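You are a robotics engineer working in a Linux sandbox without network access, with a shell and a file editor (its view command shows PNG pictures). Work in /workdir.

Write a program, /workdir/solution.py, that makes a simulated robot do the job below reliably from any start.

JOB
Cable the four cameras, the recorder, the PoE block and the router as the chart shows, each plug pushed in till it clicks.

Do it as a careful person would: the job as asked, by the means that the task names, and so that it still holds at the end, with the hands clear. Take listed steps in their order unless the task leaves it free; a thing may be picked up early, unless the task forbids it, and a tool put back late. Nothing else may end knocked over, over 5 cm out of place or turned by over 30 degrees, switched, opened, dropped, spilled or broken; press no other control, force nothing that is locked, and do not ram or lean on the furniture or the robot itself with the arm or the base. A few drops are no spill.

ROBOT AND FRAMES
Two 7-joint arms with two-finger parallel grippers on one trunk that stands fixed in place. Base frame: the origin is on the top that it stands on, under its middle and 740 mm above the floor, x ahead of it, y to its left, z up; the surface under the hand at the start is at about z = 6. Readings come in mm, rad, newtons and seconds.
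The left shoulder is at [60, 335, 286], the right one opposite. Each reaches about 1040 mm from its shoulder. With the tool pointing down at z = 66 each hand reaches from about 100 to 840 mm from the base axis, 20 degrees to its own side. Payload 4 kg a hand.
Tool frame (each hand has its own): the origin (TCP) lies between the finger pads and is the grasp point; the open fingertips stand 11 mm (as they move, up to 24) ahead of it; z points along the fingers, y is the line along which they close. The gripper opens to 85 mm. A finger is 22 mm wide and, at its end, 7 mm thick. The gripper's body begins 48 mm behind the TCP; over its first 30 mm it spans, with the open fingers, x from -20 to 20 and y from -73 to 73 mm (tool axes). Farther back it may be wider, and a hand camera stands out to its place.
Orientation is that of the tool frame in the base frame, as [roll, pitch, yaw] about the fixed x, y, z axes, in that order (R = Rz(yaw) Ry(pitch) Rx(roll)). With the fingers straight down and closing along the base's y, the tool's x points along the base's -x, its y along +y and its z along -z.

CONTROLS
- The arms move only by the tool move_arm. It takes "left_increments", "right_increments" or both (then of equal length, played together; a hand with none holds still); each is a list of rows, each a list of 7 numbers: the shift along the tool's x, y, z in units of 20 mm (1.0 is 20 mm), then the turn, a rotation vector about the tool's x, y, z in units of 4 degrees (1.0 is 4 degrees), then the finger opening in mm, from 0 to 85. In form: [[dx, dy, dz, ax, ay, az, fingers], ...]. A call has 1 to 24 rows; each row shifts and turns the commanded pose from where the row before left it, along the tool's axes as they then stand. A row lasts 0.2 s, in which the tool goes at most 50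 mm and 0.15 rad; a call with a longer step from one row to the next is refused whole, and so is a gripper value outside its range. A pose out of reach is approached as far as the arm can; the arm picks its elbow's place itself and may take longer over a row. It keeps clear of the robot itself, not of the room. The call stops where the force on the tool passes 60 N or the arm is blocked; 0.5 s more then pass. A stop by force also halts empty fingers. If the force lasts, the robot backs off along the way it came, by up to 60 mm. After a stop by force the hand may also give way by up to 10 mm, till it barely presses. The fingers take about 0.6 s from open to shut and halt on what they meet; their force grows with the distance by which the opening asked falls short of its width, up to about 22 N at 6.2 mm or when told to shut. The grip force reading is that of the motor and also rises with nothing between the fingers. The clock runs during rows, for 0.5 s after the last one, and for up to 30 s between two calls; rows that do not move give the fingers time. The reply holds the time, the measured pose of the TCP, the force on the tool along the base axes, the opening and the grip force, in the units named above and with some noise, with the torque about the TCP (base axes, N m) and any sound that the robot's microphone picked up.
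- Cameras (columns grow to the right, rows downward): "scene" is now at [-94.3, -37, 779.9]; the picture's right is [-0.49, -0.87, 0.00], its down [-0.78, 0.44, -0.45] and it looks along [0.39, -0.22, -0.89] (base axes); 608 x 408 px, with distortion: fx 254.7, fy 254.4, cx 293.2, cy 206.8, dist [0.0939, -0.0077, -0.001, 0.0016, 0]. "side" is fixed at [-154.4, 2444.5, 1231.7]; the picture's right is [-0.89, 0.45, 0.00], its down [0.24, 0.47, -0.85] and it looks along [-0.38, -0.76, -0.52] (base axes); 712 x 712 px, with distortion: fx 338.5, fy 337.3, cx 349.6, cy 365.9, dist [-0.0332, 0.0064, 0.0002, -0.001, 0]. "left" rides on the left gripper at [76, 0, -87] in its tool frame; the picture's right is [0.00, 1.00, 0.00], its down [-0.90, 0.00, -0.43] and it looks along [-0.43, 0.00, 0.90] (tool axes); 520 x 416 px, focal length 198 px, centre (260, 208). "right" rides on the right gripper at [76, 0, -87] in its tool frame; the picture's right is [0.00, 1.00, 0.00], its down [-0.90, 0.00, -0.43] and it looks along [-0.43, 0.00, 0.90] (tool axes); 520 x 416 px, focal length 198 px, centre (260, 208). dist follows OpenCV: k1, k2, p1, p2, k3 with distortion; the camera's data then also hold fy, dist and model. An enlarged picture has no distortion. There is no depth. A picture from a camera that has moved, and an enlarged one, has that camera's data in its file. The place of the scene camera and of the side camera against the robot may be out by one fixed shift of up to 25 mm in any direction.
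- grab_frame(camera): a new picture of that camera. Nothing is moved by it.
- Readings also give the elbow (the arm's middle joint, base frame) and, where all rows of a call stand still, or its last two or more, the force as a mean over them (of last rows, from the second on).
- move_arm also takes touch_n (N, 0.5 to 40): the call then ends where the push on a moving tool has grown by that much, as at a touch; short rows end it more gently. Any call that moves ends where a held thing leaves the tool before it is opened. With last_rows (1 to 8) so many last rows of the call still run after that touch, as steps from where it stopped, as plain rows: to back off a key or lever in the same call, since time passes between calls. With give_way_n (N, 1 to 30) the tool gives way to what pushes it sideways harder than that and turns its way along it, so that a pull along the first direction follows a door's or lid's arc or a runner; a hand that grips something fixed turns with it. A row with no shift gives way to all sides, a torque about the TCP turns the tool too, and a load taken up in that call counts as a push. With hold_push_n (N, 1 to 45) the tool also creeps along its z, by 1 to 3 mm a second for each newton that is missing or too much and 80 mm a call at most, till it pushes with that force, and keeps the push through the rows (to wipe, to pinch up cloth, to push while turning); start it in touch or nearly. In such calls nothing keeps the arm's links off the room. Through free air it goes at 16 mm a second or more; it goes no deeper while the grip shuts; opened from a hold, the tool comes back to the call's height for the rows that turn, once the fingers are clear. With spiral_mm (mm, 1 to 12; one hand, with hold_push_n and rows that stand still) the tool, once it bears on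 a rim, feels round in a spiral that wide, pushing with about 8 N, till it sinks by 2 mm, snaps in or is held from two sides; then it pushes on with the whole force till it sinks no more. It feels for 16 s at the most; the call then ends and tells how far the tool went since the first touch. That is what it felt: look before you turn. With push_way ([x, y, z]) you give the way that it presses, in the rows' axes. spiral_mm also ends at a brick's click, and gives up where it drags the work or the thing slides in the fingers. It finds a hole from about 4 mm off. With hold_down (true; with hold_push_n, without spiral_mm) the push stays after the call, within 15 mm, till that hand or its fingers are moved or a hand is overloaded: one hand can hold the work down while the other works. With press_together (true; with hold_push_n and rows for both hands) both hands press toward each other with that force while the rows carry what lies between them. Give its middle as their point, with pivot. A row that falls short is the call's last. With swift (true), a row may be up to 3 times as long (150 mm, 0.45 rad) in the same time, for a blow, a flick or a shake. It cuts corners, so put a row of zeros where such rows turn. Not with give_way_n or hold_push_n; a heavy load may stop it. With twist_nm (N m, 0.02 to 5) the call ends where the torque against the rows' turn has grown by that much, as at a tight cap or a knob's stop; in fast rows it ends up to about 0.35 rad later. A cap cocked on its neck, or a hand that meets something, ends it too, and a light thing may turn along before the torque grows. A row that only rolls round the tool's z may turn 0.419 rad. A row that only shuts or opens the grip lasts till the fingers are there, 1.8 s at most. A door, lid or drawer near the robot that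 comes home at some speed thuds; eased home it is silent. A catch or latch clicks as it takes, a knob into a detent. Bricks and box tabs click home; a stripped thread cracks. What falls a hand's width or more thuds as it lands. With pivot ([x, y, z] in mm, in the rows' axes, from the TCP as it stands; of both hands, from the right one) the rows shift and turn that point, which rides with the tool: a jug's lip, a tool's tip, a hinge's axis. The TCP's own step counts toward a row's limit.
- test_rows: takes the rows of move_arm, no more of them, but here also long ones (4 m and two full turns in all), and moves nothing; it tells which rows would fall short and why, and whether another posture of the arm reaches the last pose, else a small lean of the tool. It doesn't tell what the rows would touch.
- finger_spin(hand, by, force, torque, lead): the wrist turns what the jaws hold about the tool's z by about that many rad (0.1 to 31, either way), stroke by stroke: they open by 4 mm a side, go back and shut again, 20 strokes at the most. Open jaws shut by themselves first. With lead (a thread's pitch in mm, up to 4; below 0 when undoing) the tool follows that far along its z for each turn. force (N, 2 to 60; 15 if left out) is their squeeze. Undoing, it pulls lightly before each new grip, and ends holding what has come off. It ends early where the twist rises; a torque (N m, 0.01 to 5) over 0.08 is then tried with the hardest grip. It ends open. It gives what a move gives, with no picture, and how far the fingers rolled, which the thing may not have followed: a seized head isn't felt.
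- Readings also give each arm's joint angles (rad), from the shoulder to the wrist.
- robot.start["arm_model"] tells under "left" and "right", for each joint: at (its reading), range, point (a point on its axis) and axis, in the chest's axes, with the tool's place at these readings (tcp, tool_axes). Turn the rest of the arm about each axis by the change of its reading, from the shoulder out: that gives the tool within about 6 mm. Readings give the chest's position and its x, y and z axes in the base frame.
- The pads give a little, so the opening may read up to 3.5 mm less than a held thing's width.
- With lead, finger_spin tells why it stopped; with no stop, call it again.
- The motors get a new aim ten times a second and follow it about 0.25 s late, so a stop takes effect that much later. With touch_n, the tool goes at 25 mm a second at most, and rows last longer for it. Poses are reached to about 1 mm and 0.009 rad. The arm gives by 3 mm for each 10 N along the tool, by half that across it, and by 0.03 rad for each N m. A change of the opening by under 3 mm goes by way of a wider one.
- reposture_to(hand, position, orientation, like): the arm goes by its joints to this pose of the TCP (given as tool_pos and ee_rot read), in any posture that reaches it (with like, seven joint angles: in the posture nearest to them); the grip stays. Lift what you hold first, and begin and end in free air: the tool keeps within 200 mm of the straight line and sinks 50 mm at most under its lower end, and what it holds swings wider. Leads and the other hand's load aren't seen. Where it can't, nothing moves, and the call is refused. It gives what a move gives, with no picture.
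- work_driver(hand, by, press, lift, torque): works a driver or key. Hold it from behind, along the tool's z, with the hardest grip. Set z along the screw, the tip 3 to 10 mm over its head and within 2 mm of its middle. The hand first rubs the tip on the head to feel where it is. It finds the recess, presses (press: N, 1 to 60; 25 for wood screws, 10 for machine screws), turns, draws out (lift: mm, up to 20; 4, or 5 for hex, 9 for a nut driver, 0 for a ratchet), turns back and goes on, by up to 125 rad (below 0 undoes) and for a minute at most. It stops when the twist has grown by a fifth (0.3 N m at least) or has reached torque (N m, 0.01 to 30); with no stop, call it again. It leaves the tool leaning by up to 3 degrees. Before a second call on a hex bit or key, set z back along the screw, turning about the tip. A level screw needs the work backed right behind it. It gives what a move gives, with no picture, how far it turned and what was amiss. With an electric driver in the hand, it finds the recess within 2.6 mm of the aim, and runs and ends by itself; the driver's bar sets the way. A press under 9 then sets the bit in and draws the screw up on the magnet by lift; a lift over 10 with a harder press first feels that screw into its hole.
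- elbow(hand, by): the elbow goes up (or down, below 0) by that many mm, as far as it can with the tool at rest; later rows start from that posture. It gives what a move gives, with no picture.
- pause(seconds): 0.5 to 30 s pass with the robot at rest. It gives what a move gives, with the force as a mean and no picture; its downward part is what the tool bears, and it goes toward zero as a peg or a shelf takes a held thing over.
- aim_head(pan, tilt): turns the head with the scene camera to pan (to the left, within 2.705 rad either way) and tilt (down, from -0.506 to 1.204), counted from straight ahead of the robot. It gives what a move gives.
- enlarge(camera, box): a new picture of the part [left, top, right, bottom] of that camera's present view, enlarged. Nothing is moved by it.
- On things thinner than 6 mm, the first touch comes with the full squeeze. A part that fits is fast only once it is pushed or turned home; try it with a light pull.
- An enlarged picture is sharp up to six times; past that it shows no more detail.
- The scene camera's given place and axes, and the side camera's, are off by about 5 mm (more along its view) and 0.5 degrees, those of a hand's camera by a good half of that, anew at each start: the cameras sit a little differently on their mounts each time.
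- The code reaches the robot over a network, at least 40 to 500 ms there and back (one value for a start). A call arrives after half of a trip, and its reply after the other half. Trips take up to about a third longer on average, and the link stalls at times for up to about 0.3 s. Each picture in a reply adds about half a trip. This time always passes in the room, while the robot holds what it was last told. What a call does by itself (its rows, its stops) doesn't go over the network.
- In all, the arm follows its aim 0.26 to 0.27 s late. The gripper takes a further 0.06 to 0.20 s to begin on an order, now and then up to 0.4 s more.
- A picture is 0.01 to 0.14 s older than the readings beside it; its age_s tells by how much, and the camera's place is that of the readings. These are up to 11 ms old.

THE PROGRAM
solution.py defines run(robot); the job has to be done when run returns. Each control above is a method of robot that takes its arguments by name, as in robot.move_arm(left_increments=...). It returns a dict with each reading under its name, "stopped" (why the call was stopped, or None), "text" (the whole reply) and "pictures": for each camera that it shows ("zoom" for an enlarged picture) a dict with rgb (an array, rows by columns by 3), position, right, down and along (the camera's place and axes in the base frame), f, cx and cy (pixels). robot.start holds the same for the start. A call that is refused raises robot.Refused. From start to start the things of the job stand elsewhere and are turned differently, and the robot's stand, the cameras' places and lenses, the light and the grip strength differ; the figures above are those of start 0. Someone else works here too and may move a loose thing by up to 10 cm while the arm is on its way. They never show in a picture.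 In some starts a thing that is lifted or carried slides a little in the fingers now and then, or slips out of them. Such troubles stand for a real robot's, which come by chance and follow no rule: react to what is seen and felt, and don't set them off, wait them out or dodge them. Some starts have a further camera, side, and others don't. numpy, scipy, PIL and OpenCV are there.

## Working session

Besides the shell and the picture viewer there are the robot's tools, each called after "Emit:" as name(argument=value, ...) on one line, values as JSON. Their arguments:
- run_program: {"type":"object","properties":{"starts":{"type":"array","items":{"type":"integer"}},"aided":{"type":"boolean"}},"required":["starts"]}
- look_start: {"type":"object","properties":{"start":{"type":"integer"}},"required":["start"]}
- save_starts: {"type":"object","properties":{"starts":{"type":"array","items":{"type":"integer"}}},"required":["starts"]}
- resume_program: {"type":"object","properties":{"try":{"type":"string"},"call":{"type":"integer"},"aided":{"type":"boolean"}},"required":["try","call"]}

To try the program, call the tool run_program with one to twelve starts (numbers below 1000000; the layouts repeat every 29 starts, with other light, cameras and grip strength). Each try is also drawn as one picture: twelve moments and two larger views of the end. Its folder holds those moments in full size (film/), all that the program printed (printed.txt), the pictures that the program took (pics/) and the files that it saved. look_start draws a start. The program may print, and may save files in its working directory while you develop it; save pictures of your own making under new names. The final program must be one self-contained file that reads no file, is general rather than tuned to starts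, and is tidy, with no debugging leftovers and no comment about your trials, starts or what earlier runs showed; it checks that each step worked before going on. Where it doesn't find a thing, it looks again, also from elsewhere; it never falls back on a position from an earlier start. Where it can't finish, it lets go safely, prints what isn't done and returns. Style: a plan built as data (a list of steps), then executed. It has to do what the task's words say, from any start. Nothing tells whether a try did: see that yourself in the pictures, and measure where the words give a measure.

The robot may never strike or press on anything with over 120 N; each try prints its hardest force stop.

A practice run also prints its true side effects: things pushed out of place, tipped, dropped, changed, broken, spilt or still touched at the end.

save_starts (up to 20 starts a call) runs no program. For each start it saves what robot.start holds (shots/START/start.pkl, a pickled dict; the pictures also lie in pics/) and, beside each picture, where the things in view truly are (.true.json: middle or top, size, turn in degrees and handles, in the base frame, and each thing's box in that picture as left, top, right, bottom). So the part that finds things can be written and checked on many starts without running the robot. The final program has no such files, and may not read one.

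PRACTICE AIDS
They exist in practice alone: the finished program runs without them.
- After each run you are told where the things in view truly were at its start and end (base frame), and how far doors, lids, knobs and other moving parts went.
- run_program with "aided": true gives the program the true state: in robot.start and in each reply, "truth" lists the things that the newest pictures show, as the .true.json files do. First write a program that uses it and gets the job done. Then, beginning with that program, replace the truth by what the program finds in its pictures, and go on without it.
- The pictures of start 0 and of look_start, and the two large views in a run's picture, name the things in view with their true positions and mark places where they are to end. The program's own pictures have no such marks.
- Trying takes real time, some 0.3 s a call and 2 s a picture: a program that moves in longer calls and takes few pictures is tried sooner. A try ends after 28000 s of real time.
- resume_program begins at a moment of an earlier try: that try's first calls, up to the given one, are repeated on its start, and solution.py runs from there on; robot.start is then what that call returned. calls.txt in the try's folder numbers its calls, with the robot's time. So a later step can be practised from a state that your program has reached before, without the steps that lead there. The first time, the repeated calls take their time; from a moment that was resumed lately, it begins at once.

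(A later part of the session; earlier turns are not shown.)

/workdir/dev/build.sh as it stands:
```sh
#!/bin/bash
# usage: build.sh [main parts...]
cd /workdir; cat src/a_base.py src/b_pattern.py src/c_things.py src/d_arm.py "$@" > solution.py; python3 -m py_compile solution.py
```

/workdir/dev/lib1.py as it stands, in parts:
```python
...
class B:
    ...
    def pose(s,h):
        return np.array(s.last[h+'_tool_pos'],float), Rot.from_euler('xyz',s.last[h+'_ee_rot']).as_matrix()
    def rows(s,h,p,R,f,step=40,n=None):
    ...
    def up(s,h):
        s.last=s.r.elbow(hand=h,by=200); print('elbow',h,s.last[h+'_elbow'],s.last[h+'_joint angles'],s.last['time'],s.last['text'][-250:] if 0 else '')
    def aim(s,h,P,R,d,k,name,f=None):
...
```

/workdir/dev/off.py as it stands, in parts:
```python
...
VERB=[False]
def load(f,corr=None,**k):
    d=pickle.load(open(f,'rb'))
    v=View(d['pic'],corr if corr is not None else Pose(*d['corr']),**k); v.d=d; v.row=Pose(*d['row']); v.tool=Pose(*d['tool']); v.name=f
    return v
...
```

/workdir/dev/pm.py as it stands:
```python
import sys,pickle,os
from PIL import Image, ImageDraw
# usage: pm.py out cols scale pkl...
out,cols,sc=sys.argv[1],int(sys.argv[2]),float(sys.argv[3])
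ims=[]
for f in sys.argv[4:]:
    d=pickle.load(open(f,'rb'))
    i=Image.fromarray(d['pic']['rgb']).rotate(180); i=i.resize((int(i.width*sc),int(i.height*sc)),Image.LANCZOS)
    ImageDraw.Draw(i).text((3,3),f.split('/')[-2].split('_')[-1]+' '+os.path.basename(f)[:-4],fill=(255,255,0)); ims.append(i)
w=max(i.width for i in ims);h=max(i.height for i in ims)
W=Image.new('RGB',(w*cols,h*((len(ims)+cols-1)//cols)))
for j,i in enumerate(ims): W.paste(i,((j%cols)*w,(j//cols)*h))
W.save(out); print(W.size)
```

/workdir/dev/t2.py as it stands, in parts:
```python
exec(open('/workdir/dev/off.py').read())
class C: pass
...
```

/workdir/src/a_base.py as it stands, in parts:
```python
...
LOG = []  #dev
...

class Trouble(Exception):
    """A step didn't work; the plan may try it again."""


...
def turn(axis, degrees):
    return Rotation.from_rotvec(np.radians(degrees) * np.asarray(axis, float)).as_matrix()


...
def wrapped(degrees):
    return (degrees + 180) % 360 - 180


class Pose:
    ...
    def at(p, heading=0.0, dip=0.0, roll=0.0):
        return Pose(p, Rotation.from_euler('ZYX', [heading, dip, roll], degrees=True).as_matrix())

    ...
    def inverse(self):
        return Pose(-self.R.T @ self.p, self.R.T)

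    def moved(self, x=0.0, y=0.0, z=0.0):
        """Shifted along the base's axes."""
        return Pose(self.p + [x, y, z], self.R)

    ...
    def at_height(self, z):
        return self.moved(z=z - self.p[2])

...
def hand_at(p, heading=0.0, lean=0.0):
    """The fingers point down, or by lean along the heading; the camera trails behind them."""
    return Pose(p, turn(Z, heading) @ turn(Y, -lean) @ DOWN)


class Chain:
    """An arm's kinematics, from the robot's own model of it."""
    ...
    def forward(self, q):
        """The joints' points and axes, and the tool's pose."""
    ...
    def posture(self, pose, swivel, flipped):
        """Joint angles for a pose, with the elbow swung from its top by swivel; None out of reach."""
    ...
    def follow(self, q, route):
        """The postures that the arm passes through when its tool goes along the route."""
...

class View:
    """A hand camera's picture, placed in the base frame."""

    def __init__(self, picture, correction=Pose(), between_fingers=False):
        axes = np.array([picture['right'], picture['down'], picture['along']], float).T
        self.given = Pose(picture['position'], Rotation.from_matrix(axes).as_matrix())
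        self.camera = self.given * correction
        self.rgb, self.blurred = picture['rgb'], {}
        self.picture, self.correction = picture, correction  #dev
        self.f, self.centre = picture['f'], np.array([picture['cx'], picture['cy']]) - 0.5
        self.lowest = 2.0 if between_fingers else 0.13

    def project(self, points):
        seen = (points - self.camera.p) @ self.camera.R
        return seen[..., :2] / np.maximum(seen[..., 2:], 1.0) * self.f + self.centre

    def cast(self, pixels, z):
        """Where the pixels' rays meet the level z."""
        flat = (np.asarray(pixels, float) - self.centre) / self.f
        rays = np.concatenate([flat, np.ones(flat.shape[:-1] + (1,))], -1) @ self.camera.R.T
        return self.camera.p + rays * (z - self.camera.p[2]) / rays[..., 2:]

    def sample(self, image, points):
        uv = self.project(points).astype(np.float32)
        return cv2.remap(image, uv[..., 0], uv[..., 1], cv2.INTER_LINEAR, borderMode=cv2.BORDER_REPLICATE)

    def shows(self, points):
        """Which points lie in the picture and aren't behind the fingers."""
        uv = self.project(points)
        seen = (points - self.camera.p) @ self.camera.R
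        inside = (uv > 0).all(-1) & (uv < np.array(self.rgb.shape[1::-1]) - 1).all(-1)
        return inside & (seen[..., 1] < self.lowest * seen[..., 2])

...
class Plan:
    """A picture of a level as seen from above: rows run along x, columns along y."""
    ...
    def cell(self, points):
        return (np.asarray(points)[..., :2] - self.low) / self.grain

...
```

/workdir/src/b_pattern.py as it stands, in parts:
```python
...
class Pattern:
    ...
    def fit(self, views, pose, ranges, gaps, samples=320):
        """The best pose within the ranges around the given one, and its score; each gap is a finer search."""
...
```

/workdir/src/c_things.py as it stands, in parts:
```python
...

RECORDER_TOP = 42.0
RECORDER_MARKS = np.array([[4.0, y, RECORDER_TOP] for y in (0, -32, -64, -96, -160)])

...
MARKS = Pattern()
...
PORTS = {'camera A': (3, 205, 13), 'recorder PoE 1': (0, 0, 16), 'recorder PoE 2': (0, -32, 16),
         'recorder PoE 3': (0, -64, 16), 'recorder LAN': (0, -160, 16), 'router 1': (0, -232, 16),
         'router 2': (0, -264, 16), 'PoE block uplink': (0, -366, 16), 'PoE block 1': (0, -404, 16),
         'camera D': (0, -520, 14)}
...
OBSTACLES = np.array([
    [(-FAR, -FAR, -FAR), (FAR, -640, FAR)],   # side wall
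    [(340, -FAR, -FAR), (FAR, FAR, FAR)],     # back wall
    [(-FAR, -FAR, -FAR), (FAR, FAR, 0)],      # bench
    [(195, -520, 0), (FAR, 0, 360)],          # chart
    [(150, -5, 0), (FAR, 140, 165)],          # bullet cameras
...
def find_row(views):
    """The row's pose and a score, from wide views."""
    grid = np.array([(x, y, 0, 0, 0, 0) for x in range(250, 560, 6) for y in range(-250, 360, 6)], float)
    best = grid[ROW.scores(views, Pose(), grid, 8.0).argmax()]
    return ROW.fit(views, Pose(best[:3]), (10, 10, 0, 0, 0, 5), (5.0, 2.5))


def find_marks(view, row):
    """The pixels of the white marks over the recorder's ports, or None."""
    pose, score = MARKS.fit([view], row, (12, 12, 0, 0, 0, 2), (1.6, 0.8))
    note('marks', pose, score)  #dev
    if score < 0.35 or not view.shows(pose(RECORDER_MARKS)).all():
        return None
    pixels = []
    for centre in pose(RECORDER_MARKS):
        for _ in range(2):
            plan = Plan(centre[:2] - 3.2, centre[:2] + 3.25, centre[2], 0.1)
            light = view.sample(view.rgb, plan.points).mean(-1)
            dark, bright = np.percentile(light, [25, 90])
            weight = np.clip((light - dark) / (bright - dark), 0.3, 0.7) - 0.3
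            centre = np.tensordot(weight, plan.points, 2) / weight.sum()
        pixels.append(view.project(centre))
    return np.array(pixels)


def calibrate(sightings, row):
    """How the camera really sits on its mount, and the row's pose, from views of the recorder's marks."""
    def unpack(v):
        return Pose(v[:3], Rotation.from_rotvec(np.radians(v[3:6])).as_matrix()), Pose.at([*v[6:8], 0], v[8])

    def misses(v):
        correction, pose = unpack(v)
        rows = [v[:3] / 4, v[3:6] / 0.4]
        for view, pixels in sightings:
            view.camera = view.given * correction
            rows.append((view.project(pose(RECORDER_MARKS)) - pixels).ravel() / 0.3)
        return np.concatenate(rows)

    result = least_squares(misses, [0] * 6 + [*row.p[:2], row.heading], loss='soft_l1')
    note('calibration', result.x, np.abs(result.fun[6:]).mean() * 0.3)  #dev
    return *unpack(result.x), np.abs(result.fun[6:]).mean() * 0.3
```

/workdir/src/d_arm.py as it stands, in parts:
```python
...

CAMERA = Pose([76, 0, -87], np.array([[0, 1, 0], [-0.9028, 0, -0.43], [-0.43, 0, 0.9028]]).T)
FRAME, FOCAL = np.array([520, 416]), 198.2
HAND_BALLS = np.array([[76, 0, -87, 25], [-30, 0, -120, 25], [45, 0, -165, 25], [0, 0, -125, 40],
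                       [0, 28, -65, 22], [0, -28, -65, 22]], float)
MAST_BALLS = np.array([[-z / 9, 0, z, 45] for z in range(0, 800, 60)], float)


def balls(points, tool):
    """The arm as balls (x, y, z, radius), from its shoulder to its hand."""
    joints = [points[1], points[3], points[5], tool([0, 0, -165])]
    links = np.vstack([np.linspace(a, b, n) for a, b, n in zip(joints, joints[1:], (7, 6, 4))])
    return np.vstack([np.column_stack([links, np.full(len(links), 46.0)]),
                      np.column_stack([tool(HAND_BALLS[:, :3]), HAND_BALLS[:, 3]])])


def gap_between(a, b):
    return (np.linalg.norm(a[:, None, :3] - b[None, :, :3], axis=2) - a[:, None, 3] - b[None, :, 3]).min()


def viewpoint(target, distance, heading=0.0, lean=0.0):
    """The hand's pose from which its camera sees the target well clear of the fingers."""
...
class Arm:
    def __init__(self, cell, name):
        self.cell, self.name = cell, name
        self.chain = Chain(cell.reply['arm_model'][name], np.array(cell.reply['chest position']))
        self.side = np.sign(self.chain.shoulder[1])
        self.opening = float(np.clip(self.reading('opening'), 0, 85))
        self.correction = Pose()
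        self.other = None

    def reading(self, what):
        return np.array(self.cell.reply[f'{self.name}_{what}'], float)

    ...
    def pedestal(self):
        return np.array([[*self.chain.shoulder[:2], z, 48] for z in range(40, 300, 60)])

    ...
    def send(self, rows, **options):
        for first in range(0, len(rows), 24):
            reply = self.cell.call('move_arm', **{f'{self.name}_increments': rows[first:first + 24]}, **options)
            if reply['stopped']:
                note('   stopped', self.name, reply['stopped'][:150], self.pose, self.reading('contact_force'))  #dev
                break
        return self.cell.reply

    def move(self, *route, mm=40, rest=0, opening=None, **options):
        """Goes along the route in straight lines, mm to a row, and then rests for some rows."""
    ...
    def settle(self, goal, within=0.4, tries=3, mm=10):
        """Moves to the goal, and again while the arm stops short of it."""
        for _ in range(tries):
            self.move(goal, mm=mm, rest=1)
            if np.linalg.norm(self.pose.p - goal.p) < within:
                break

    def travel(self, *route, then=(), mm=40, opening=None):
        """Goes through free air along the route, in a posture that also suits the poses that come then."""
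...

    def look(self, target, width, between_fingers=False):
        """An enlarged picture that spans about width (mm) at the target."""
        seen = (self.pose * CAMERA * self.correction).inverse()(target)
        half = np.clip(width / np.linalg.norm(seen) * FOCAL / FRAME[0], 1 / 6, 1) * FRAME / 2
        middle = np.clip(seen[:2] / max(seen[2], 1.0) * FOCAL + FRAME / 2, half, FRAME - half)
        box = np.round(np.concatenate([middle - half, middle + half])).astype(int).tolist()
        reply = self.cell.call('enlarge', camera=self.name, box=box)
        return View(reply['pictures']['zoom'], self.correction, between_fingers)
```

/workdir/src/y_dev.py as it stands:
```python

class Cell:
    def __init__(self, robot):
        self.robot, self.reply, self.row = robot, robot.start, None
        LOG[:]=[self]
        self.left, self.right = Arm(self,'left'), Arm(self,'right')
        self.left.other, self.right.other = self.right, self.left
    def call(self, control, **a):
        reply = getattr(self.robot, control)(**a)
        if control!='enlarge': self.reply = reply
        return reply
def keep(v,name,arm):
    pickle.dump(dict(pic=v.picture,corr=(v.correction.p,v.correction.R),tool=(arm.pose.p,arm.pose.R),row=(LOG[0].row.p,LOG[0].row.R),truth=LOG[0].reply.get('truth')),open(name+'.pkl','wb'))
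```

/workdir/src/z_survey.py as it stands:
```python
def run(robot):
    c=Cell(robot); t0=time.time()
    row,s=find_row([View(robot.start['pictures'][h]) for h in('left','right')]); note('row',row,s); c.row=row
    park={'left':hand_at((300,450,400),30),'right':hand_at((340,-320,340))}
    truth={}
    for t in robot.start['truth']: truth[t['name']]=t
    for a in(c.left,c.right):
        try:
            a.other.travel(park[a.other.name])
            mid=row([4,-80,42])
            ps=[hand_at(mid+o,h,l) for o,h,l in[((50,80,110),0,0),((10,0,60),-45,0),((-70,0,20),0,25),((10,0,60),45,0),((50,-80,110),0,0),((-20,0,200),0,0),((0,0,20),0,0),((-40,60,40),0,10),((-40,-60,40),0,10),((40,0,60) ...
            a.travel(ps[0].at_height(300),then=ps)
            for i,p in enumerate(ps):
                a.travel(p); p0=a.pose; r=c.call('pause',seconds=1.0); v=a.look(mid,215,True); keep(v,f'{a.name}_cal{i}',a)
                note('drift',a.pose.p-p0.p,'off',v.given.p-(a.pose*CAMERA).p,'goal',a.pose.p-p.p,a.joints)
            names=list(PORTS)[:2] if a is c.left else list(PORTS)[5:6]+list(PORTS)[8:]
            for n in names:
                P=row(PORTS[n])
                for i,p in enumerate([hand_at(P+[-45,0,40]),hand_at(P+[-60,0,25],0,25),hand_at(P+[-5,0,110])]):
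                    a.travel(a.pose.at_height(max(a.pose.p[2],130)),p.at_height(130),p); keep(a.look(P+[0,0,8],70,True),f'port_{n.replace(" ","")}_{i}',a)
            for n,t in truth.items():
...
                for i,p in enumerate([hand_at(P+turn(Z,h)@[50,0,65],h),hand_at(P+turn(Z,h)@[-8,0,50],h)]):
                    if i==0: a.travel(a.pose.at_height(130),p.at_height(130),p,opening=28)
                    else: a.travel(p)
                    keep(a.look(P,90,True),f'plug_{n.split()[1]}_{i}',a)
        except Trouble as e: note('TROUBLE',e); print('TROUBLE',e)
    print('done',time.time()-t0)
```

View /workdir/v/a.png

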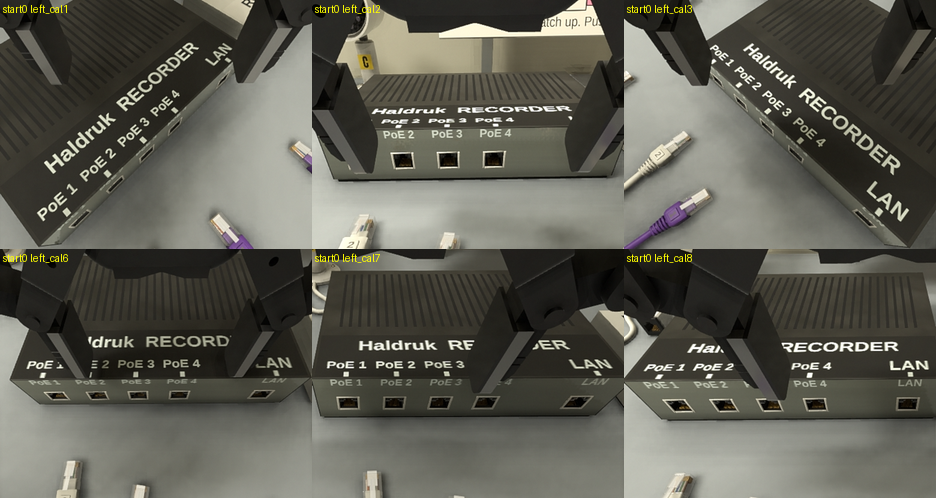

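```bash
cd /workdir && python3 - <<'E'
s=open('src/a_base.py').read()
s=s.replace('''class View:
    """A hand camera's picture, placed in the base frame."""

    def __init__(self, picture, correction=Pose(), between_fingers=False):
        axes = np.array([picture['right'], picture['down'], picture['along']], float).T
        self.given = Pose(picture['position'], Rotation.from_matrix(axes).as_matrix())
        self.camera = self.given * correction
        self.rgb, self.blurred = picture['rgb'], {}
        self.picture, self.correction = picture, correction  #dev
        self.f, self.centre = picture['f'], np.array([picture['cx'], picture['cy']]) - 0.5
        self.lowest = 2.0 if between_fingers else 0.13
''','''CAMERA = Pose([76, 0, -87], np.array([[0, 1, 0], [-0.9028, 0, -0.43], [-0.43, 0, 0.9028]]).T)


def fingertips(opening):
    """How far the fingertips stand ahead of the tool's origin."""
    return 24.5 - 13.5 * (opening / 85) ** 2


class View:
    """A hand camera's picture, placed in the base frame."""

    def __init__(self, picture, opening, correction=Pose(), shift=np.zeros(3)):
        axes = np.array([picture['right'], picture['down'], picture['along']], float).T
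        self.given = Pose(picture['position'], Rotation.from_matrix(axes).as_matrix())
        self.camera = self.given.moved(*shift) * correction
        self.tool = self.given.moved(*shift) * CAMERA.inverse()
        self.rgb, self.opening, self.blurred = picture['rgb'], opening, {}
        self.kept = dict(pic=picture, opening=opening, corr=(correction.p, correction.R), shift=shift)  #dev
        self.f, self.centre = picture['f'], np.array([picture['cx'], picture['cy']]) - 0.5
''')
s=s.replace('''        seen = (points - self.camera.p) @ self.camera.R
        inside = (uv > 0).all(-1) & (uv < np.array(self.rgb.shape[1::-1]) - 1).all(-1)
        return inside & (seen[..., 1] < self.lowest * seen[..., 2])
''','''        shown = (uv > 0).all(-1) & (uv < np.array(self.rgb.shape[1::-1]) - 1).all(-1)
        eye = self.tool.inverse()(self.camera.p)
        ray = self.tool.inverse()(points) - eye
        for side in (11.0, -11.0):
            part = (side - eye[0]) / np.minimum(ray[..., 0], -1e-6)
            behind_tip = fingertips(self.opening) + 1 - (eye[2] + part * ray[..., 2])
            beside = np.abs(eye[1] + part * ray[..., 1]) - self.opening / 2
            shown &= (part > 1) | (behind_tip < 0) | (beside > 10 + behind_tip) | ((beside < -1) & (behind_tip < 55))
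        return shown
''')
open('src/a_base.py','w').write(s)
s=open('src/d_arm.py').read()
s=s.replace("CAMERA = Pose([76, 0, -87], np.array([[0, 1, 0], [-0.9028, 0, -0.43], [-0.43, 0, 0.9028]]).T)\n","")
open('src/d_arm.py','w').write(s)
s=open('dev/off.py').read()
s=s.replace("""def load(f,corr=None,**k):
    d=pickle.load(open(f,'rb'))
    v=View(d['pic'],corr if corr is not None else Pose(*d['corr']),**k); v.d=d; v.row=Pose(*d['row']); v.tool=Pose(*d['tool']); v.name=f""","""def load(f,corr=None,opening=85,**k):
    d=pickle.load(open(f,'rb'))
    v=View(d['pic'],d.get('opening',opening),corr if corr is not None else Pose(*d['corr']),d.get('shift',np.zeros(3))); v.d=d; v.name=f
    if d.get('row') is not None: v.row=Pose(*d['row'])""")
open('dev/off.py','w').write(s)
s=open('src/c_things.py').read()
i=s.index("def find_marks")
s=s[:i]+'''def find_marks(view, row):
    """The white marks over the recorder's ports that the view shows, and their pixels."""
    pose, score = MARKS.fit([view], row, (10, 10, 0, 0, 0, 2), (1.6, 0.8))
    marks, pixels = [], []
    for mark in RECORDER_MARKS:
        centre = pose(mark)
        for _ in range(2):
            plan = Plan(centre[:2] - 3.2, centre[:2] + 3.25, centre[2], 0.1)
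            light = view.sample(view.rgb, plan.points).mean(-1)
            dark, bright = np.percentile(light, [25, 90])
            weight = np.clip((light - dark) / (bright - dark + 1), 0.3, 0.7) - 0.3 + 1e-9
            centre = np.tensordot(weight, plan.points, 2) / weight.sum()
        if bright > 2 * dark and np.linalg.norm(centre - pose(mark)) < 1.5 and view.shows(plan.points).all():
            marks.append(mark)
            pixels.append(view.project(centre))
    note('marks', pose, score, len(marks))  #dev
    return np.reshape(marks, (-1, 3)), np.reshape(pixels, (-1, 2))


def calibrate(views, row):
    """How the camera really sits on its mount, the row's pose as this camera has it, and the mean miss in pixels."""
    sightings = [(view, *find_marks(view, row)) for view in views]
    if sum(len(marks) >= 3 for _, marks, _ in sightings) < 4:
        raise Trouble("the recorder's marks weren't seen")

    def unpack(v):
        return Pose(v[:3], Rotation.from_rotvec(np.radians(v[3:6])).as_matrix()), Pose.at(v[6:9], v[9])

    def misses(v):
        correction, pose = unpack(v)
        rows = [v[:3] / 3, v[3:6] / 0.3, v[8:9] / 1.5]
        for view, marks, pixels in sightings:
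            view.camera = view.given * correction
            rows.append((view.project(pose(marks)) - pixels).ravel() / 0.2)
        return np.concatenate(rows)

    result = least_squares(misses, [0] * 6 + [*row.p, row.heading], loss='soft_l1')
    note('calibration', result.x, np.abs(result.fun[7:]).mean() * 0.2)  #dev
    return *unpack(result.x), np.abs(result.fun[7:]).mean() * 0.2
'''
open('src/c_things.py','w').write(s)
E
cat > dev/t1.py <<'E'
exec(open('/workdir/dev/off.py').read())
def note(*a):
    if a[0]=='calibration': print('  ',*a[1:])
for r,row in (('009_start0',Pose.at((414,53,0))),('009_start6',Pose.at((364,-48,0))),('009_start9',Pose.at((413,154,0)))):
  for h in ('left','right'):
    fs=sorted(glob.glob(f'/workdir/runs/{r}/{h}_cal?.pkl'))
    if not fs: continue
    vs=[load(f,Pose()) for f in fs]
    S=[(v,*find_marks(v,row)) for v in vs]
    print(r,h,[len(s[1]) for s in S])
    calibrate(vs[:5],row); calibrate(vs[5:],row)
    c,P,e=calibrate(vs,row)
    out=[]
    for v,m,p in S:
        v.camera=v.given*c; out.append((P.inverse()(v.cast(p,42+P.p[2]))-m)[:,:2].mean(0))
    print(np.array(out).T)
E
python3 dev/t1.py
```

```text
009_start0 left [5, 5, 3, 4, 5, 5, 2, 4, 1, 5]
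   [  1.87  -0.01  -0.72  -0.04   0.21   0.43 413.88  52.15  -1.17   0.04] 0.08543143023061023Traceback (most recent call last):
  File "/workdir/dev/t1.py", line 11, in <module>
    calibrate(vs[:5],row); calibrate(vs[5:],row)
                           ~~~~~~~~~^^^^^^^^^^^^
  File "parts", line 381, in calibrate
Trouble: the recorder's marks weren't seen
```

```bash
cd /workdir && sed -i 's/calibrate(vs\[5:\],row)/calibrate([vs[i] for i in (0,1,3,4,5,9)],row)/' dev/t1.py && python3 dev/t1.py
```

```text
009_start0 left [5, 5, 3, 4, 5, 5, 2, 4, 1, 5]
   [  1.87  -0.01  -0.72  -0.04   0.21   0.43 413.88  52.15  -1.17   0.04] 0.08543143023061023
   [  1.96  -0.33  -0.19  -0.06   0.19   0.42 413.89  52.14  -1.79   0.03] 0.09400852440338808
   [  1.99  -0.21  -0.5   -0.06   0.18   0.42 413.91  52.16  -1.47   0.03] 0.13474500377886955
[[-0.04  0.03  0.23 -0.01 -0.01 -0.   -0.09 -0.07  0.28  0.05]
 [-0.   -0.03  0.05  0.01 -0.07  0.03 -0.14  0.09  0.02 -0.01]]
009_start0 right [5, 4, 3, 4, 5, 5, 3, 4, 3, 5]
   [ -3.51  -2.28  -0.53  -0.19   0.03   0.1  414.    53.16  -0.96   0.02] 0.10181371869537277
   [ -3.42  -1.59  -1.59  -0.13  -0.01   0.1  414.01  53.16   0.3    0.02] 0.13067029423356757
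   [ -3.42  -1.71  -1.04  -0.1    0.     0.09 413.98  53.19  -0.31   0.04] 0.20510583807665547
[[-0.02  0.11 -0.48  0.08 -0.02  0.01 -0.   -0.13  0.5  -0.07]
 [-0.05 -0.11 -0.04  0.03 -0.08  0.09  0.29  0.    0.07  0.05]]
009_start6 left [5, 5, 2, 5, 5, 5, 2, 4, 2, 5]
   [ -1.02   7.4  -11.43   0.42   0.02  -0.03 364.43 -47.81  11.57   0.03] 1.2827920776676178
   [ -0.18   9.25 -54.31  -4.08  -0.04  -0.04 371.47 -47.06  54.94  -0.02] 1.2824835406769743Traceback (most recent call last):
  File "/workdir/dev/t1.py", line 12, in <module>
    c,P,e=calibrate(vs,row)
          ~~~~~~~~~^^^^^^^^
  File "parts", line 381, in calibrate
Trouble: the recorder's marks weren't seen
```

```bash
cd /workdir && cat > dev/fake.py <<'E'
exec(open('/workdir/dev/off.py').read())
ROWS={k:(364 if k in(6,10,12,13,17,21) else 414, -48 if k in(6,16) else 3 if k in(1,4,5,17,20) else 103 if k in(11,13,15,21,24) else 154 if k in (9,19,23) else 53) for k in range(29)}
class Fake:
    class Refused(Exception): pass
    def __init__(s,k):
        s.start=dict(pickle.load(open(f'/workdir/shots/{k}/start.pkl','rb'))); s.r=dict(s.start); s.r['stopped']=None
        s.ch={h:Chain(s.start['arm_model'][h],np.array(s.start['chest position'])) for h in('left','right')}
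        for h in s.ch: s.put(h,np.array(s.r[h+'_joint angles']))
        s.rep=0
    def put(s,h,q):
        t=s.ch[h].forward(q)[2]; s.r[h+'_joint angles']=q; s.r[h+'_tool_pos']=t.p; s.r[h+'_ee_rot']=Rotation.from_matrix(t.R).as_euler('xyz')
    def move_arm(s,**a):
        for h in s.ch:
            if h+'_increments' in a:
                q=s.r[h+'_joint angles']; t=s.ch[h].forward(q)[2]; route=[]
                for r in a[h+'_increments']:
                    t=t*Pose(np.array(r[:3])*20,Rotation.from_rotvec(np.radians(np.array(r[3:6])*4)).as_matrix()); route.append(t); s.r['time']+=.2
                for q,*_ in s.ch[h].follow(q,route): pass
                s.put(h,q)
        return dict(s.r)
    def reposture_to(s,hand,position,orientation,like):
        s.r['time']+=3+3*np.abs(np.array(like)-s.r[hand+'_joint angles']).max(); s.rep+=1
        s.put(hand,np.array(like)); return dict(s.r)
class FCell:
    def __init__(s,k):
        s.robot=Fake(k); s.reply=dict(s.robot.r); s.row=Pose.at((*ROWS[k],0))
        s.left,s.right=Arm(s,'left'),Arm(s,'right'); s.left.other,s.right.other=s.right,s.left
    def call(s,c,**a):
        s.reply=getattr(s.robot,c)(**a); return s.reply
def why(a,states,other):
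    worst={}
    for q,points,tool,miss in states:
        body=balls(points,tool); c=a.cell.row.inverse()(body[2:,:3])[:,None]
        g=np.linalg.norm(np.maximum(np.maximum(OBSTACLES[:,0]-c,c-OBSTACLES[:,1]),0),axis=2)-body[2:,3:]
        jl=200*np.minimum(q-a.chain.low,a.chain.high-q)-5
        d={'mast':gap_between(body[2:],MAST_BALLS)-10,'other':gap_between(body[2:],np.vstack([other,a.other.pedestal()]))-10,'own':gap_between(body[-10:],a.pedestal())-10,'miss':40-10*miss,'j%d'%(jl.argmin()+1):jl.min(),'link-ob%d'%g[:-10].min(0).argmin():g[:-10].min()-20,'hand-ob%d'%g[-10:].min(0).argmin():g[-10:].min()+10}
        for k,v in d.items(): worst[k]=min(worst.get(k,99),v)
    return {k:round(v) for k,v in worst.items() if v<20}
E
cat > dev/t2.py <<'E'
exec(open('/workdir/dev/fake.py').read())
c=FCell(6); a=c.right; row=c.row
c.left.travel(hand_at((300,450,400),30)); 
mid=row([4,-80,42])
ps=[hand_at(mid+o,h,l) for o,h,l in[((50,80,110),0,0),((10,0,60),-45,0),((-70,0,20),0,25),((10,0,60),45,0),((50,-80,110),0,0),((-20,0,200),0,0)]]
for sw in(-45,-30,-15,0,15,30,45):
  for fl in(True,False):
    q=a.chain.posture(ps[0],sw,fl); st=list(a.chain.follow(q,ps)); print(sw,fl,q,why(a,st,c.left.body()),st[-1][0])
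print()
p=hand_at(row(PORTS['router 1'])+[-60,0,25],0,25)
for sw in(-45,-15,15,45):
  for fl in(True,False):
    q=a.chain.posture(p,sw,fl); st=list(a.chain.follow(q,[p])); print(sw,fl,q,why(a,st,c.left.body()))
E
python3 dev/t2.py
```

```text
-45 True [ 1.37  0.78  1.2   1.74  2.36 -1.19  0.05] {'mast': -36, 'j4': -15} [ 1.68  0.62  1.66  1.91  2.51 -1.35  0.17]
-45 False [ 1.37  0.78  1.2   1.74 -0.78  1.19 -3.09] {'mast': -36, 'j7': -94, 'j4': -16} [ 1.68  0.62  1.67  1.91 -0.63  1.35 -2.97]
-30 True [ 1.24  0.64  0.89  1.73  2.58 -1.05 -0.15] {'j5': 14, 'j4': -12} [ 1.3   0.22  0.84  1.9   2.96 -1.1  -0.39]
-30 False [ 1.24  0.64  0.89  1.74 -0.56  1.05  3.  ] {'j7': -138, 'j4': -13} [ 1.3   0.22  0.84  1.91 -0.18  1.1   2.75]
-15 True [ 0.99  0.54  0.49  1.72  2.84 -0.95 -0.39] {'j5': -39, 'j4': -13} [ 0.66  0.18  0.06  1.89  3.13 -1.08 -0.59]
-15 False [ 0.99  0.54  0.49  1.73 -0.3   0.95  2.75] {'j7': -52, 'j4': -14} [ 0.66  0.18  0.06  1.89 -0.01  1.08  2.55]
0 True [ 0.67  0.51  0.    1.71  3.14 -0.92 -0.67] {'j5': -155} [ 0.18  0.22 -0.52  1.87  3.26 -1.09 -0.74]
0 False [ 0.66  0.51  0.    1.71 -0.    0.92  2.48] {'j4': -14} [ 0.18  0.22 -0.51  1.87  0.12  1.09  2.4 ]
15 True [ 0.35  0.56 -0.47  1.7  -2.84 -0.95 -0.94] {'mast': -17, 'j5': 14, 'j4': -16, 'j7': -9} [ 1.68  0.52  1.57  1.91 -0.55  1.27 -3.07]
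15 False [ 0.35  0.56 -0.47  1.7   0.3   0.95  2.21] {'mast': -17, 'j4': -15} [ 1.68  0.53  1.57  1.91  2.59 -1.28  0.07]
30 True [ 0.14  0.68 -0.85  1.69 -2.57 -1.04 -1.18] {'j5': 19, 'j4': -9} [-0.03  0.26 -0.79  1.86 -2.93 -1.1  -0.84]
30 False [ 0.13  0.68 -0.85  1.69  0.57  1.04  1.97] {'j4': -9} [-0.03  0.26 -0.79  1.86  0.21  1.1   2.31]
45 True [ 0.01  0.82 -1.14  1.69 -2.34 -1.18 -1.37] {'j4': -7} [-0.25  0.37 -1.13  1.86 -2.77 -1.14 -1.01]
45 False [ 0.01  0.82 -1.14  1.69  0.8   1.18  1.77] {'j4': -6} [-0.25  0.37 -1.13  1.86  0.37  1.14  2.13]

-45 True [ 0.83  0.91  0.99  2.97  0.7  -1.1   2.36] {'j4': -92}
-45 False [ 0.83  0.91  0.99  2.97 -2.45  1.1  -0.79] {'j4': -92}
-15 True [ 0.58  0.79  0.35  2.95  0.11 -0.99  2.69] {'j4': -89}
-15 False [ 0.58  0.79  0.35  2.95 -3.03  0.99 -0.46] {'j4': -89}
15 True [ 0.23  0.82 -0.35  2.93 -0.49 -1.06  3.07] {'j4': -86}
15 False [ 0.23  0.82 -0.35  2.93  2.65  1.06 -0.07] {'j4': -85}
45 True [-0.02  1.01 -0.96  2.92 -0.98 -1.32 -2.94] {'j4': -83}
45 False [-0.02  1.01 -0.96  2.92  2.16  1.32  0.2 ] {'j4': -83}
```

```bash
cd /workdir && python3 - <<'E'
s=open('src/c_things.py').read()
i=s.index("def find_marks")
s=s[:i]+'''def find_marks(view, row, slack):
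    """The white marks over the recorder's ports that the view shows, and their pixels."""
    pose, score = MARKS.fit([view], row, (slack, slack, 0, 0, 0, slack / 8), (1.6, 0.8))
    marks, pixels = [], []
    for mark in RECORDER_MARKS:
        centre = pose(mark)
        for _ in range(2):
            plan = Plan(centre[:2] - 3.2, centre[:2] + 3.25, centre[2], 0.1)
            light = view.sample(view.rgb, plan.points).mean(-1)
            dark, bright = np.percentile(light, [25, 90])
            weight = np.clip((light - dark) / (bright - dark + 1), 0.3, 0.7) - 0.3 + 1e-9
            centre = np.tensordot(weight, plan.points, 2) / weight.sum()
        if bright > 2 * dark and np.linalg.norm(centre - pose(mark)) < 1.2 and view.shows(plan.points).all():
            marks.append(mark)
            pixels.append(view.project(centre))
    note('marks', pose, score, len(marks))  #dev
    return np.reshape(marks, (-1, 3)), np.reshape(pixels, (-1, 2))


def calibrate(views, row):
    """How the camera really sits on its mount, and the row's pose, from views of the recorder's marks."""
    def unpack(v):
        return Pose(v[:3], Rotation.from_rotvec(np.radians(v[3:6])).as_matrix()), Pose.at(v[6:9], v[9])

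    def misses(v):
        correction, pose = unpack(v)
        rows = [v[:3] / 3, v[3:6] / 0.3, v[8:9] / 0.2]
        for view, (marks, pixels) in zip(views, sightings):
            view.camera = view.tool * CAMERA * correction
            rows.append((view.project(pose(marks)) - pixels).ravel() / 0.2)
        return np.concatenate(rows)

    values = [0] * 6 + [*row.p, row.heading]
    for slack in (12, 3):
        sightings = [find_marks(view, unpack(values)[1], slack) for view in views]
        values = least_squares(misses, values, loss='soft_l1').x
        miss = np.percentile(np.abs(misses(values)), 90) * 0.2
        note('calibration', values, miss)  #dev
    if miss > 0.8 or sum(len(marks) >= 3 for marks, _ in sightings) < len(views) - 1:
        raise Trouble("the recorder's marks weren't seen well")
    return unpack(values)
'''
s=s.replace("RECORDER_TOP = 42.0","RECORDER_TOP = 41.5").replace("np.array([[4.0, y, RECORDER_TOP]","np.array([[3.5, y, RECORDER_TOP]")
open('src/c_things.py','w').write(s)
s=open('src/d_arm.py').read()
s=s.replace("        self.correction = Pose()\n","        self.correction, self.offsets = Pose(), []\n")
i=s.index("    def look(")
s=s[:i]+'''    def view(self, picture):
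        """The picture, placed as the readings have the tool: the camera's own data differ by a steady offset."""
        view = View(picture, self.opening, self.correction, np.median(self.offsets or [np.zeros(3)], axis=0))
        if len(self.offsets) < 15:
            self.offsets.append((self.pose * CAMERA).p - view.given.p)
        return view

    def look(self, target, width):
        """An enlarged picture that spans about width (mm) at the target."""
        seen = (self.pose * CAMERA * self.correction).inverse()(target)
        half = np.clip(width / np.linalg.norm(seen) * FOCAL / FRAME[0], 1 / 6, 1) * FRAME / 2
        middle = np.clip(seen[:2] / max(seen[2], 1.0) * FOCAL + FRAME / 2, half, FRAME - half)
        box = np.round(np.concatenate([middle - half, middle + half])).astype(int).tolist()
        return self.view(self.cell.call('enlarge', camera=self.name, box=box)['pictures']['zoom'])
'''
s=s.replace('''        view = View(picture, self.opening, self.correction, np.median(self.offsets or [np.zeros(3)], axis=0))
        if len(self.offsets) < 15:
            self.offsets.append((self.pose * CAMERA).p - view.given.p)
        return view
''','''        return View(picture, self.opening, self.correction, self.shift)
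''').replace("self.correction, self.offsets = Pose(), []","self.correction, self.shift = Pose(), np.zeros(3)")
s=s.replace('''    def view(self, picture):
        """The picture, placed as the readings have the tool: the camera's own data differ by a steady offset."""
''','''    def view(self, picture):
''')
s+='''
    def learn_camera(self):
        """Looks at the recorder from several sides to learn how the camera sits, and where the row is."""
        row = self.cell.row
        middle = row(RECORDER_MARKS[[0, -1]].mean(0))
        poses = [hand_at(middle + offset, heading, lean) for offset, heading, lean in (
            ((40, 80, 110), 0, 0), ((20, 0, 75), -45, 0), ((10, 0, 95), 0, 14), ((20, 0, 75), 45, 0), ((40, -80, 110), 0, 0))]
        self.travel(self.pose.at_height(max(self.pose.p[2], 220)), poses[0].at_height(220), then=poses, opening=85)
        views, offsets = [], []
        for pose in poses:
            self.travel(pose)
            views.append(self.look(middle, 215))
            keep(views[-1], f'{self.name}_cal')  #dev
            offsets.append((self.pose * CAMERA).p - views[-1].given.p)
        self.shift = np.mean(offsets, 0)
        self.correction, self.cell.row = calibrate([View(view.picture, 85, shift=self.shift) for view in views], row)
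'''
open('src/d_arm.py','w').write(s)
s=open('src/a_base.py').read()
s=s.replace("self.rgb, self.opening, self.blurred = picture['rgb'], opening, {}","self.picture, self.rgb, self.opening, self.blurred = picture, picture['rgb'], opening, {}")
s=s.replace('''

class Trouble''','''
def keep(view, name, **more):  #dev
    keep.n = getattr(keep, 'n', 0) + 1  #dev
    row = LOG[0].row  #dev
    pickle.dump(dict(view.kept, row=row and (row.p, row.R), truth=LOG[0].reply.get('truth'), **more), open('%03d_%s.pkl' % (keep.n, name.replace(' ', '')), 'wb'))  #dev


class Trouble''')
open('src/a_base.py','w').write(s)
s=open('src/y_dev.py').read()
s=s[:s.index('def keep')]
open('src/y_dev.py','w').write(s)
open('src/z_survey.py','w').write('''def run(robot):
    c=Cell(robot); t0=time.time()
    row,s=find_row([a.view(robot.start['pictures'][a.name]) for a in(c.left,c.right)]); note('row',row,s); c.row=row
    park={'left':hand_at((300,450,400),30),'right':hand_at((340,-320,340))}
    truth={}
    for t in robot.start['truth']: truth[t['name']]=t
    for a in(c.left,c.right):
        try:
            a.other.travel(park[a.other.name])
            a.learn_camera(); row=c.row
            for n in (['camera A'] if a is c.left else ['camera D']):
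                P=row(PORTS[n])
                for i,p in enumerate([hand_at(P+[-45,0,40]),hand_at(P+[-5,0,110])]):
                    a.travel(a.pose.at_height(max(a.pose.p[2],130)),p.at_height(130),p); keep(a.look(P+[0,0,8],70),f'port_{n}')
            for n,t in truth.items():
                if 'plug' not in n or (t['centre'][1]>-50)!=(a is c.left) or 'second' in n: continue
                P=np.array(t['centre'],float); h=wrapped(t['yaw']+90); n=n.split()[1]
                G=hand_at(P+turn(Z,h)@[-8,0,19.5],h)
                try:
                    for i,p in enumerate([hand_at(P+turn(Z,h)@[55,0,70],h),hand_at(P+turn(Z,h)@[-8,0,60],h)]):
                        if i==0: a.travel(a.pose.at_height(130),p.at_height(130),p,opening=28,then=[G])
                        else: a.travel(p)
                        keep(a.look(P,80),f'plug_{n}',plug=(P,h))
                    a.settle(G.moved(z=12)); a.settle(G); a.move(rest=4,opening=0); note('grip',n,a.reading('opening'),a.reading('contact_force'))
                    keep(a.look(P,60),f'held_{n}',plug=(P,h))
                    a.move(G.moved(z=60),rest=1); keep(a.look(P+[0,0,60],60),f'held_{n}',plug=(P+[0,0,60],h))
                    a.move(G.moved(z=2)); a.move(rest=3,opening=28)
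                except Trouble as e: note('TROUBLE',n,e)
        except Trouble as e: note('TROUBLE',e); print('TROUBLE',e)
    print('done',time.time()-t0)
''')
E
dev/build.sh src/y_dev.py src/z_survey.py
```

```text
(no output)
```

Emit:
run_program(starts=[0,35,9], aided=true)

```text
start 0: the program ran to its end; ended at 172 s after 101 calls; force stops 0; side effects: none; picture: runs/010_start0/film.png
truly, at the start (base frame, mm): white patch lead middle [246.0, 79.0, 3.0]; first white patch plug middle [341.0, 128.0, 5.0], turned -88.0 degrees; second white patch plug middle [344.0, 36.0, 5.0], turned -88.0 degrees; red patch lead middle [193.0, -157.0, 4.0]; first red patch plug middle [294.0, -128.0, 5.0], turned -100.0 degrees; second red patch plug middle [281.0, -215.0, 12.0], turned -98.0 degrees; orange patch lead middle [152.0, 144.0, 5.0]; first orange patch plug middle [245.0, 199.0, 5.0], turned -84.0 degrees; second orange patch plug middle [252.0, 105.0, 5.0], turned -85.0 degrees; black patch lead middle [238.0, -410.0, 3.0]; first black patch plug middle [343.0, -423.0, 5.0], turned -123.0 degrees; second black patch plug middle [294.0, -501.0, 5.0], turned -123.0 degrees; purple patch lead middle [226.0, -43.0, 3.0]; first purple patch plug middle [327.0, -11.0, 5.0], turned -98.0 degrees; second purple patch plug middle [314.0, -102.0, 5.0], turned -98.0 degrees; pink patch lead middle [221.0, -271.0, 3.0]
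truly, at the end (base frame, mm): white patch lead middle [247.0, 84.0, 3.0]; first white patch plug middle [341.0, 130.0, 5.0], turned -90.0 degrees; second white patch plug middle [346.0, 36.0, 5.0], turned -92.0 degrees; red patch lead middle [193.0, -157.0, 4.0]; first red patch plug middle [295.0, -128.0, 5.0], turned -100.0 degrees; second red patch plug middle [281.0, -218.0, 9.0], turned -100.0 degrees; orange patch lead middle [154.0, 141.0, 5.0]; first orange patch plug middle [245.0, 200.0, 5.0], turned -82.0 degrees; second orange patch plug middle [253.0, 104.0, 5.0], turned -84.0 degrees; black patch lead middle [240.0, -409.0, 3.0]; first black patch plug middle [345.0, -425.0, 5.0], turned -124.0 degrees; second black patch plug middle [294.0, -502.0, 5.0], turned -125.0 degrees; purple patch lead middle [226.0, -42.0, 3.0]; first purple patch plug middle [327.0, -11.0, 5.0], turned -99.0 degrees; second purple patch plug middle [315.0, -101.0, 5.0], turned -98.0 degrees; pink patch lead middle [221.0, -271.0, 3.0]
done 205.2561764717102

start 35: the program ran to its end; ended at 78 s after 53 calls; force stops 0; side effects: none; picture: runs/010_start35/film.png
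truly, at the start (base frame, mm): white patch lead middle [226.0, -86.0, 3.0]; first white patch plug middle [324.0, -43.0, 5.0], turned -92.0 degrees; second white patch plug middle [321.0, -135.0, 5.0], turned -92.0 degrees; red patch lead middle [226.0, -361.0, 3.0]; first red patch plug middle [320.0, -313.0, 5.0], turned -89.0 degrees; second red patch plug middle [323.0, -405.0, 5.0], turned -88.0 degrees; orange patch lead middle [159.0, 145.0, 3.0]; first orange patch plug middle [259.0, 182.0, 5.0], turned -95.0 degrees; second orange patch plug middle [251.0, 90.0, 5.0], turned -95.0 degrees; black patch lead middle [243.0, -585.0, 3.0]; first black patch plug middle [330.0, -523.0, 5.0], turned -80.0 degrees; second black patch plug middle [346.0, -614.0, 5.0], turned -80.0 degrees; purple patch lead middle [183.0, -199.0, 3.0]; first purple patch plug middle [289.0, -188.0, 5.0], turned -110.0 degrees; second purple patch plug middle [258.0, -275.0, 5.0], turned -109.0 degrees; pink patch lead middle [175.0, -413.0, 5.0]
truly, at the end (base frame, mm): white patch lead middle [226.0, -85.0, 3.0]; first white patch plug middle [323.0, -43.0, 5.0], turned -93.0 degrees; second white patch plug middle [321.0, -136.0, 5.0], turned -93.0 degrees; red patch lead middle [226.0, -361.0, 3.0]; first red patch plug middle [320.0, -313.0, 5.0], turned -89.0 degrees; second red patch plug middle [323.0, -405.0, 5.0], turned -88.0 degrees; orange patch lead middle [160.0, 147.0, 3.0]; first orange patch plug middle [260.0, 181.0, 5.0], turned -97.0 degrees; second orange patch plug middle [251.0, 90.0, 5.0], turned -97.0 degrees; black patch lead middle [243.0, -585.0, 3.0]; first black patch plug middle [330.0, -523.0, 5.0], turned -80.0 degrees; second black patch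 plug middle [346.0, -614.0, 5.0], turned -80.0 degrees; purple patch lead middle [183.0, -199.0, 3.0]; first purple patch plug middle [289.0, -188.0, 5.0], turned -110.0 degrees; second purple patch plug middle [258.0, -275.0, 5.0], turned -109.0 degrees; pink patch lead middle [175.0, -413.0, 5.0]
TROUBLE the right arm has no room for its way
done 104.87353563308716

start 9: the program ran to its end; ended at 150 s after 86 calls; force stops 0; side effects: none; picture: runs/010_start9/film.png
truly, at the start (base frame, mm): white patch lead middle [273.0, 188.0, 3.0]; first white patch plug middle [365.0, 242.0, 5.0], turned -85.0 degrees; second white patch plug middle [373.0, 150.0, 5.0], turned -85.0 degrees; red patch lead middle [202.0, -42.0, 3.0]; first red patch plug middle [308.0, -32.0, 5.0], turned -110.0 degrees; second red patch plug middle [276.0, -118.0, 5.0], turned -110.0 degrees; orange patch lead middle [142.0, 206.0, 4.0]; first orange patch plug middle [204.0, 294.0, 5.0], turned -61.0 degrees; second orange patch plug middle [248.0, 212.0, 5.0], turned -61.0 degrees; black patch lead middle [186.0, -328.0, 3.0]; first black patch plug middle [291.0, -306.0, 5.0], turned -104.0 degrees; second black patch plug middle [269.0, -395.0, 5.0], turned -104.0 degrees; purple patch lead middle [238.0, 89.0, 3.0]; first purple patch plug middle [343.0, 105.0, 5.0], turned -107.0 degrees; second purple patch plug middle [316.0, 17.0, 5.0], turned -107.0 degrees; pink patch lead middle [277.0, -214.0, 3.0]
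truly, at the end (base frame, mm): white patch lead middle [274.0, 192.0, 3.0]; first white patch plug middle [366.0, 243.0, 5.0], turned -88.0 degrees; second white patch plug middle [375.0, 150.0, 5.0], turned -88.0 degrees; red patch lead middle [203.0, -40.0, 3.0]; first red patch plug middle [309.0, -32.0, 5.0], turned -111.0 degrees; second orange patch plug middle [248.0, 219.0, 5.0], turned -57.0 degrees; black patch lead middle [186.0, -328.0, 3.0]; first black patch plug middle [291.0, -306.0, 5.0], turned -104.0 degrees; second black patch plug middle [269.0, -395.0, 5.0], turned -104.0 degrees; purple patch lead middle [239.0, 91.0, 3.0]; first purple patch plug middle [344.0, 105.0, 5.0], turned -108.0 degrees; second purple patch plug middle [316.0, 16.0, 5.0], turned -109.0 degrees; pink patch lead middle [277.0, -214.0, 3.0]; first pink patch plug middle [370.0, -163.0, 5.0], turned -87.0 degrees; second pink patch plug middle [375.0, -255.0, 5.0], turned -87.0 degrees; second pink patch plug latch middle [389.0, -254.0, 10.0], turned to -0.0 degrees (shut 0.0, open 8.0)
truly, parts that move: second pink patch plug latch turns from 0 (shut) to 8 (open) degrees: -0 at the start, -0 to -0 on the way, -0 at the end
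done 180.52102041244507
```

```bash
cd /workdir && for k in 0 35 9; do echo; grep "TROUBLE\|reposture\|calibr\|grip\|refus\|stopp" runs/010_start$k/log.txt | cut -c1-160; done; tail -5 runs/010_start35/log.txt; ls runs/010_start0/*.pkl | xargs -n1 basename | tr '\n' ' '; python3 dev/pm.py v/a.png 4 0.75 $(ls runs/010_start0/*plug_*.pkl runs/010_start0/*held*.pkl | sort | head -16)
```

```text
  18.7 calibration [2.14, 0.4, -1.28, -0.05, 0.07, 0.52, 414.87, 52.94, 0.32, -0.08] 0.39
  18.7 calibration [2.21, 0.49, -1.22, -0.02, 0.06, 0.52, 414.88, 52.95, 0.3, -0.1] 0.46
  42.5 grip white 13.9 [0.3, -0.4, -0.7]
  47.6 TROUBLE orange the left arm has no room for its way
  64.1 grip purple 13.2 [0.6, 0.3, 0.2]
  71.1    reposture left <300.0 450.0 400.0 | -150.0 -0.0 180.0> [-1.87, 0.46, -2.02, 1.64, 0.42, 1.7, 2.48] 37.0
  96.0 calibration [-3.56, -2.34, -0.63, -0.21, 0.02, 0.04, 414.42, 52.92, -0.47, 0.1] 0.32
  96.0 calibration [-3.48, -2.36, -0.63, -0.21, 0.02, 0.03, 414.45, 52.96, -0.48, 0.08] 0.3
  99.2    reposture right <370.2 -467.0 140.0 | 180.0 -0.0 180.0> [0.13, 0.36, 0.7, 2.12, -0.34, 0.77, -2.35] 38.99
 118.6    reposture right <348.2 -137.6 140.0 | 170.0 -0.0 180.0> [0.1, 0.41, -0.63, 2.06, 0.34, 0.77, 2.02] 37.05
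 145.0 grip red 13.7 [0.1, 0.2, 0.5]
 166.6 grip black 13.6 [1.0, -0.2, 0.8]

   2.9    reposture right <340.0 -320.0 340.0 | 180.0 -0.0 180.0> [1.49, 0.5, 2.11, 1.85, -0.42, 1.57, -2.46] 37.0
  22.7 calibration [-0.86, 1.62, 0.55, 0.12, 0.09, -0.04, 365.32, -47.06, 0.64, -0.01] 0.51
  22.7 calibration [-0.86, 1.62, 0.55, 0.12, 0.09, -0.04, 365.32, -47.06, 0.64, -0.01] 0.51
  44.4 grip white 13.1 [-1.0, 0.0, -0.1]
  65.3 grip orange 13.7 [-0.2, 0.1, 2.5]
  71.6    reposture left <300.0 450.0 400.0 | -150.0 -0.0 180.0> [-1.87, 0.46, -2.02, 1.64, 0.42, 1.7, 2.48] 14.55
  78.3 TROUBLE the right arm has no room for its way

   2.7    reposture right <340.0 -320.0 340.0 | 180.0 -0.0 180.0> [1.49, 0.5, 2.11, 1.85, -0.42, 1.57, -2.46] 37.0
  32.3 calibration [-0.92, 1.59, 1.71, -0.14, -0.1, 0.3, 415.33, 153.49, 0.25, -0.03] 0.4
  32.3 calibration [-0.88, 1.57, 1.72, -0.14, -0.1, 0.3, 415.35, 153.52, 0.24, -0.04] 0.46
  53.7 grip white 13.5 [0.1, 0.2, -0.3]
  72.8 grip red 13.8 [-0.1, 0.5, 1.8]
  77.7 TROUBLE orange the left arm has no room for its way
  92.6 grip purple 13.6 [0.6, -0.2, -0.2]
 102.4    reposture right <458.8 153.5 220.0 | 180.0 -0.0 180.0> [0.66, 0.92, -0.63, 0.82, 0.49, 1.51, 2.03] 37.99
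 128.7 calibration [2.63, -0.67, 3.78, -0.3, -0.12, -0.28, 415.14, 153.18, -0.12, 0.01] 0.18
 128.7 calibration [2.62, -0.53, 3.83, -0.27, -0.12, -0.27, 415.18, 153.17, -0.11, -0.0] 0.22
 132.1    reposture right <370.1 -366.8 140.0 | 180.0 -0.0 180.0> [0.51, 0.32, 0.79, 2.2, -0.34, 0.74, -2.63] 38.98
 149.9 TROUBLE black the right arm has no room for its way
  65.3 grip orange 13.7 [-0.2, 0.1, 2.5]
  69.8    travel left <300.0 450.0 400.0 | -150.0 -0.0 180.0> margin -21.69
  71.6    reposture left <300.0 450.0 400.0 | -150.0 -0.0 180.0> [-1.87, 0.46, -2.02, 1.64, 0.42, 1.7, 2.48] 14.55
  78.3    travel right <408.8 -47.1 220.0 | 180.0 -0.0 180.0> margin -32.49
  78.3 TROUBLE the right arm has no room for its way
001_left_cal.pkl 002_left_cal.pkl 003_left_cal.pkl 004_left_cal.pkl 005_left_cal.pkl 006_port_cameraA.pkl 007_port_cameraA.pkl 008_plug_white.pkl 009_plug_white.pkl 010_held_white.pkl 011_held_white.pkl 012_plug_purple.pkl 013_plug_purple.pkl 014_held_purple.pkl 015_held_purple.pkl 016_right_cal.pkl 017_right_cal.pkl 018_right_cal.pkl 019_right_cal.pkl 020_right_cal.pkl 021_port_cameraD.pkl 022_port_cameraD.pkl 023_plug_red.pkl 024_plug_red.pkl 025_held_red.pkl 026_held_red.pkl 027_plug_black.pkl 028_plug_black.pkl 029_held_black.pkl 030_held_black.pkl (1560, 1248)
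```

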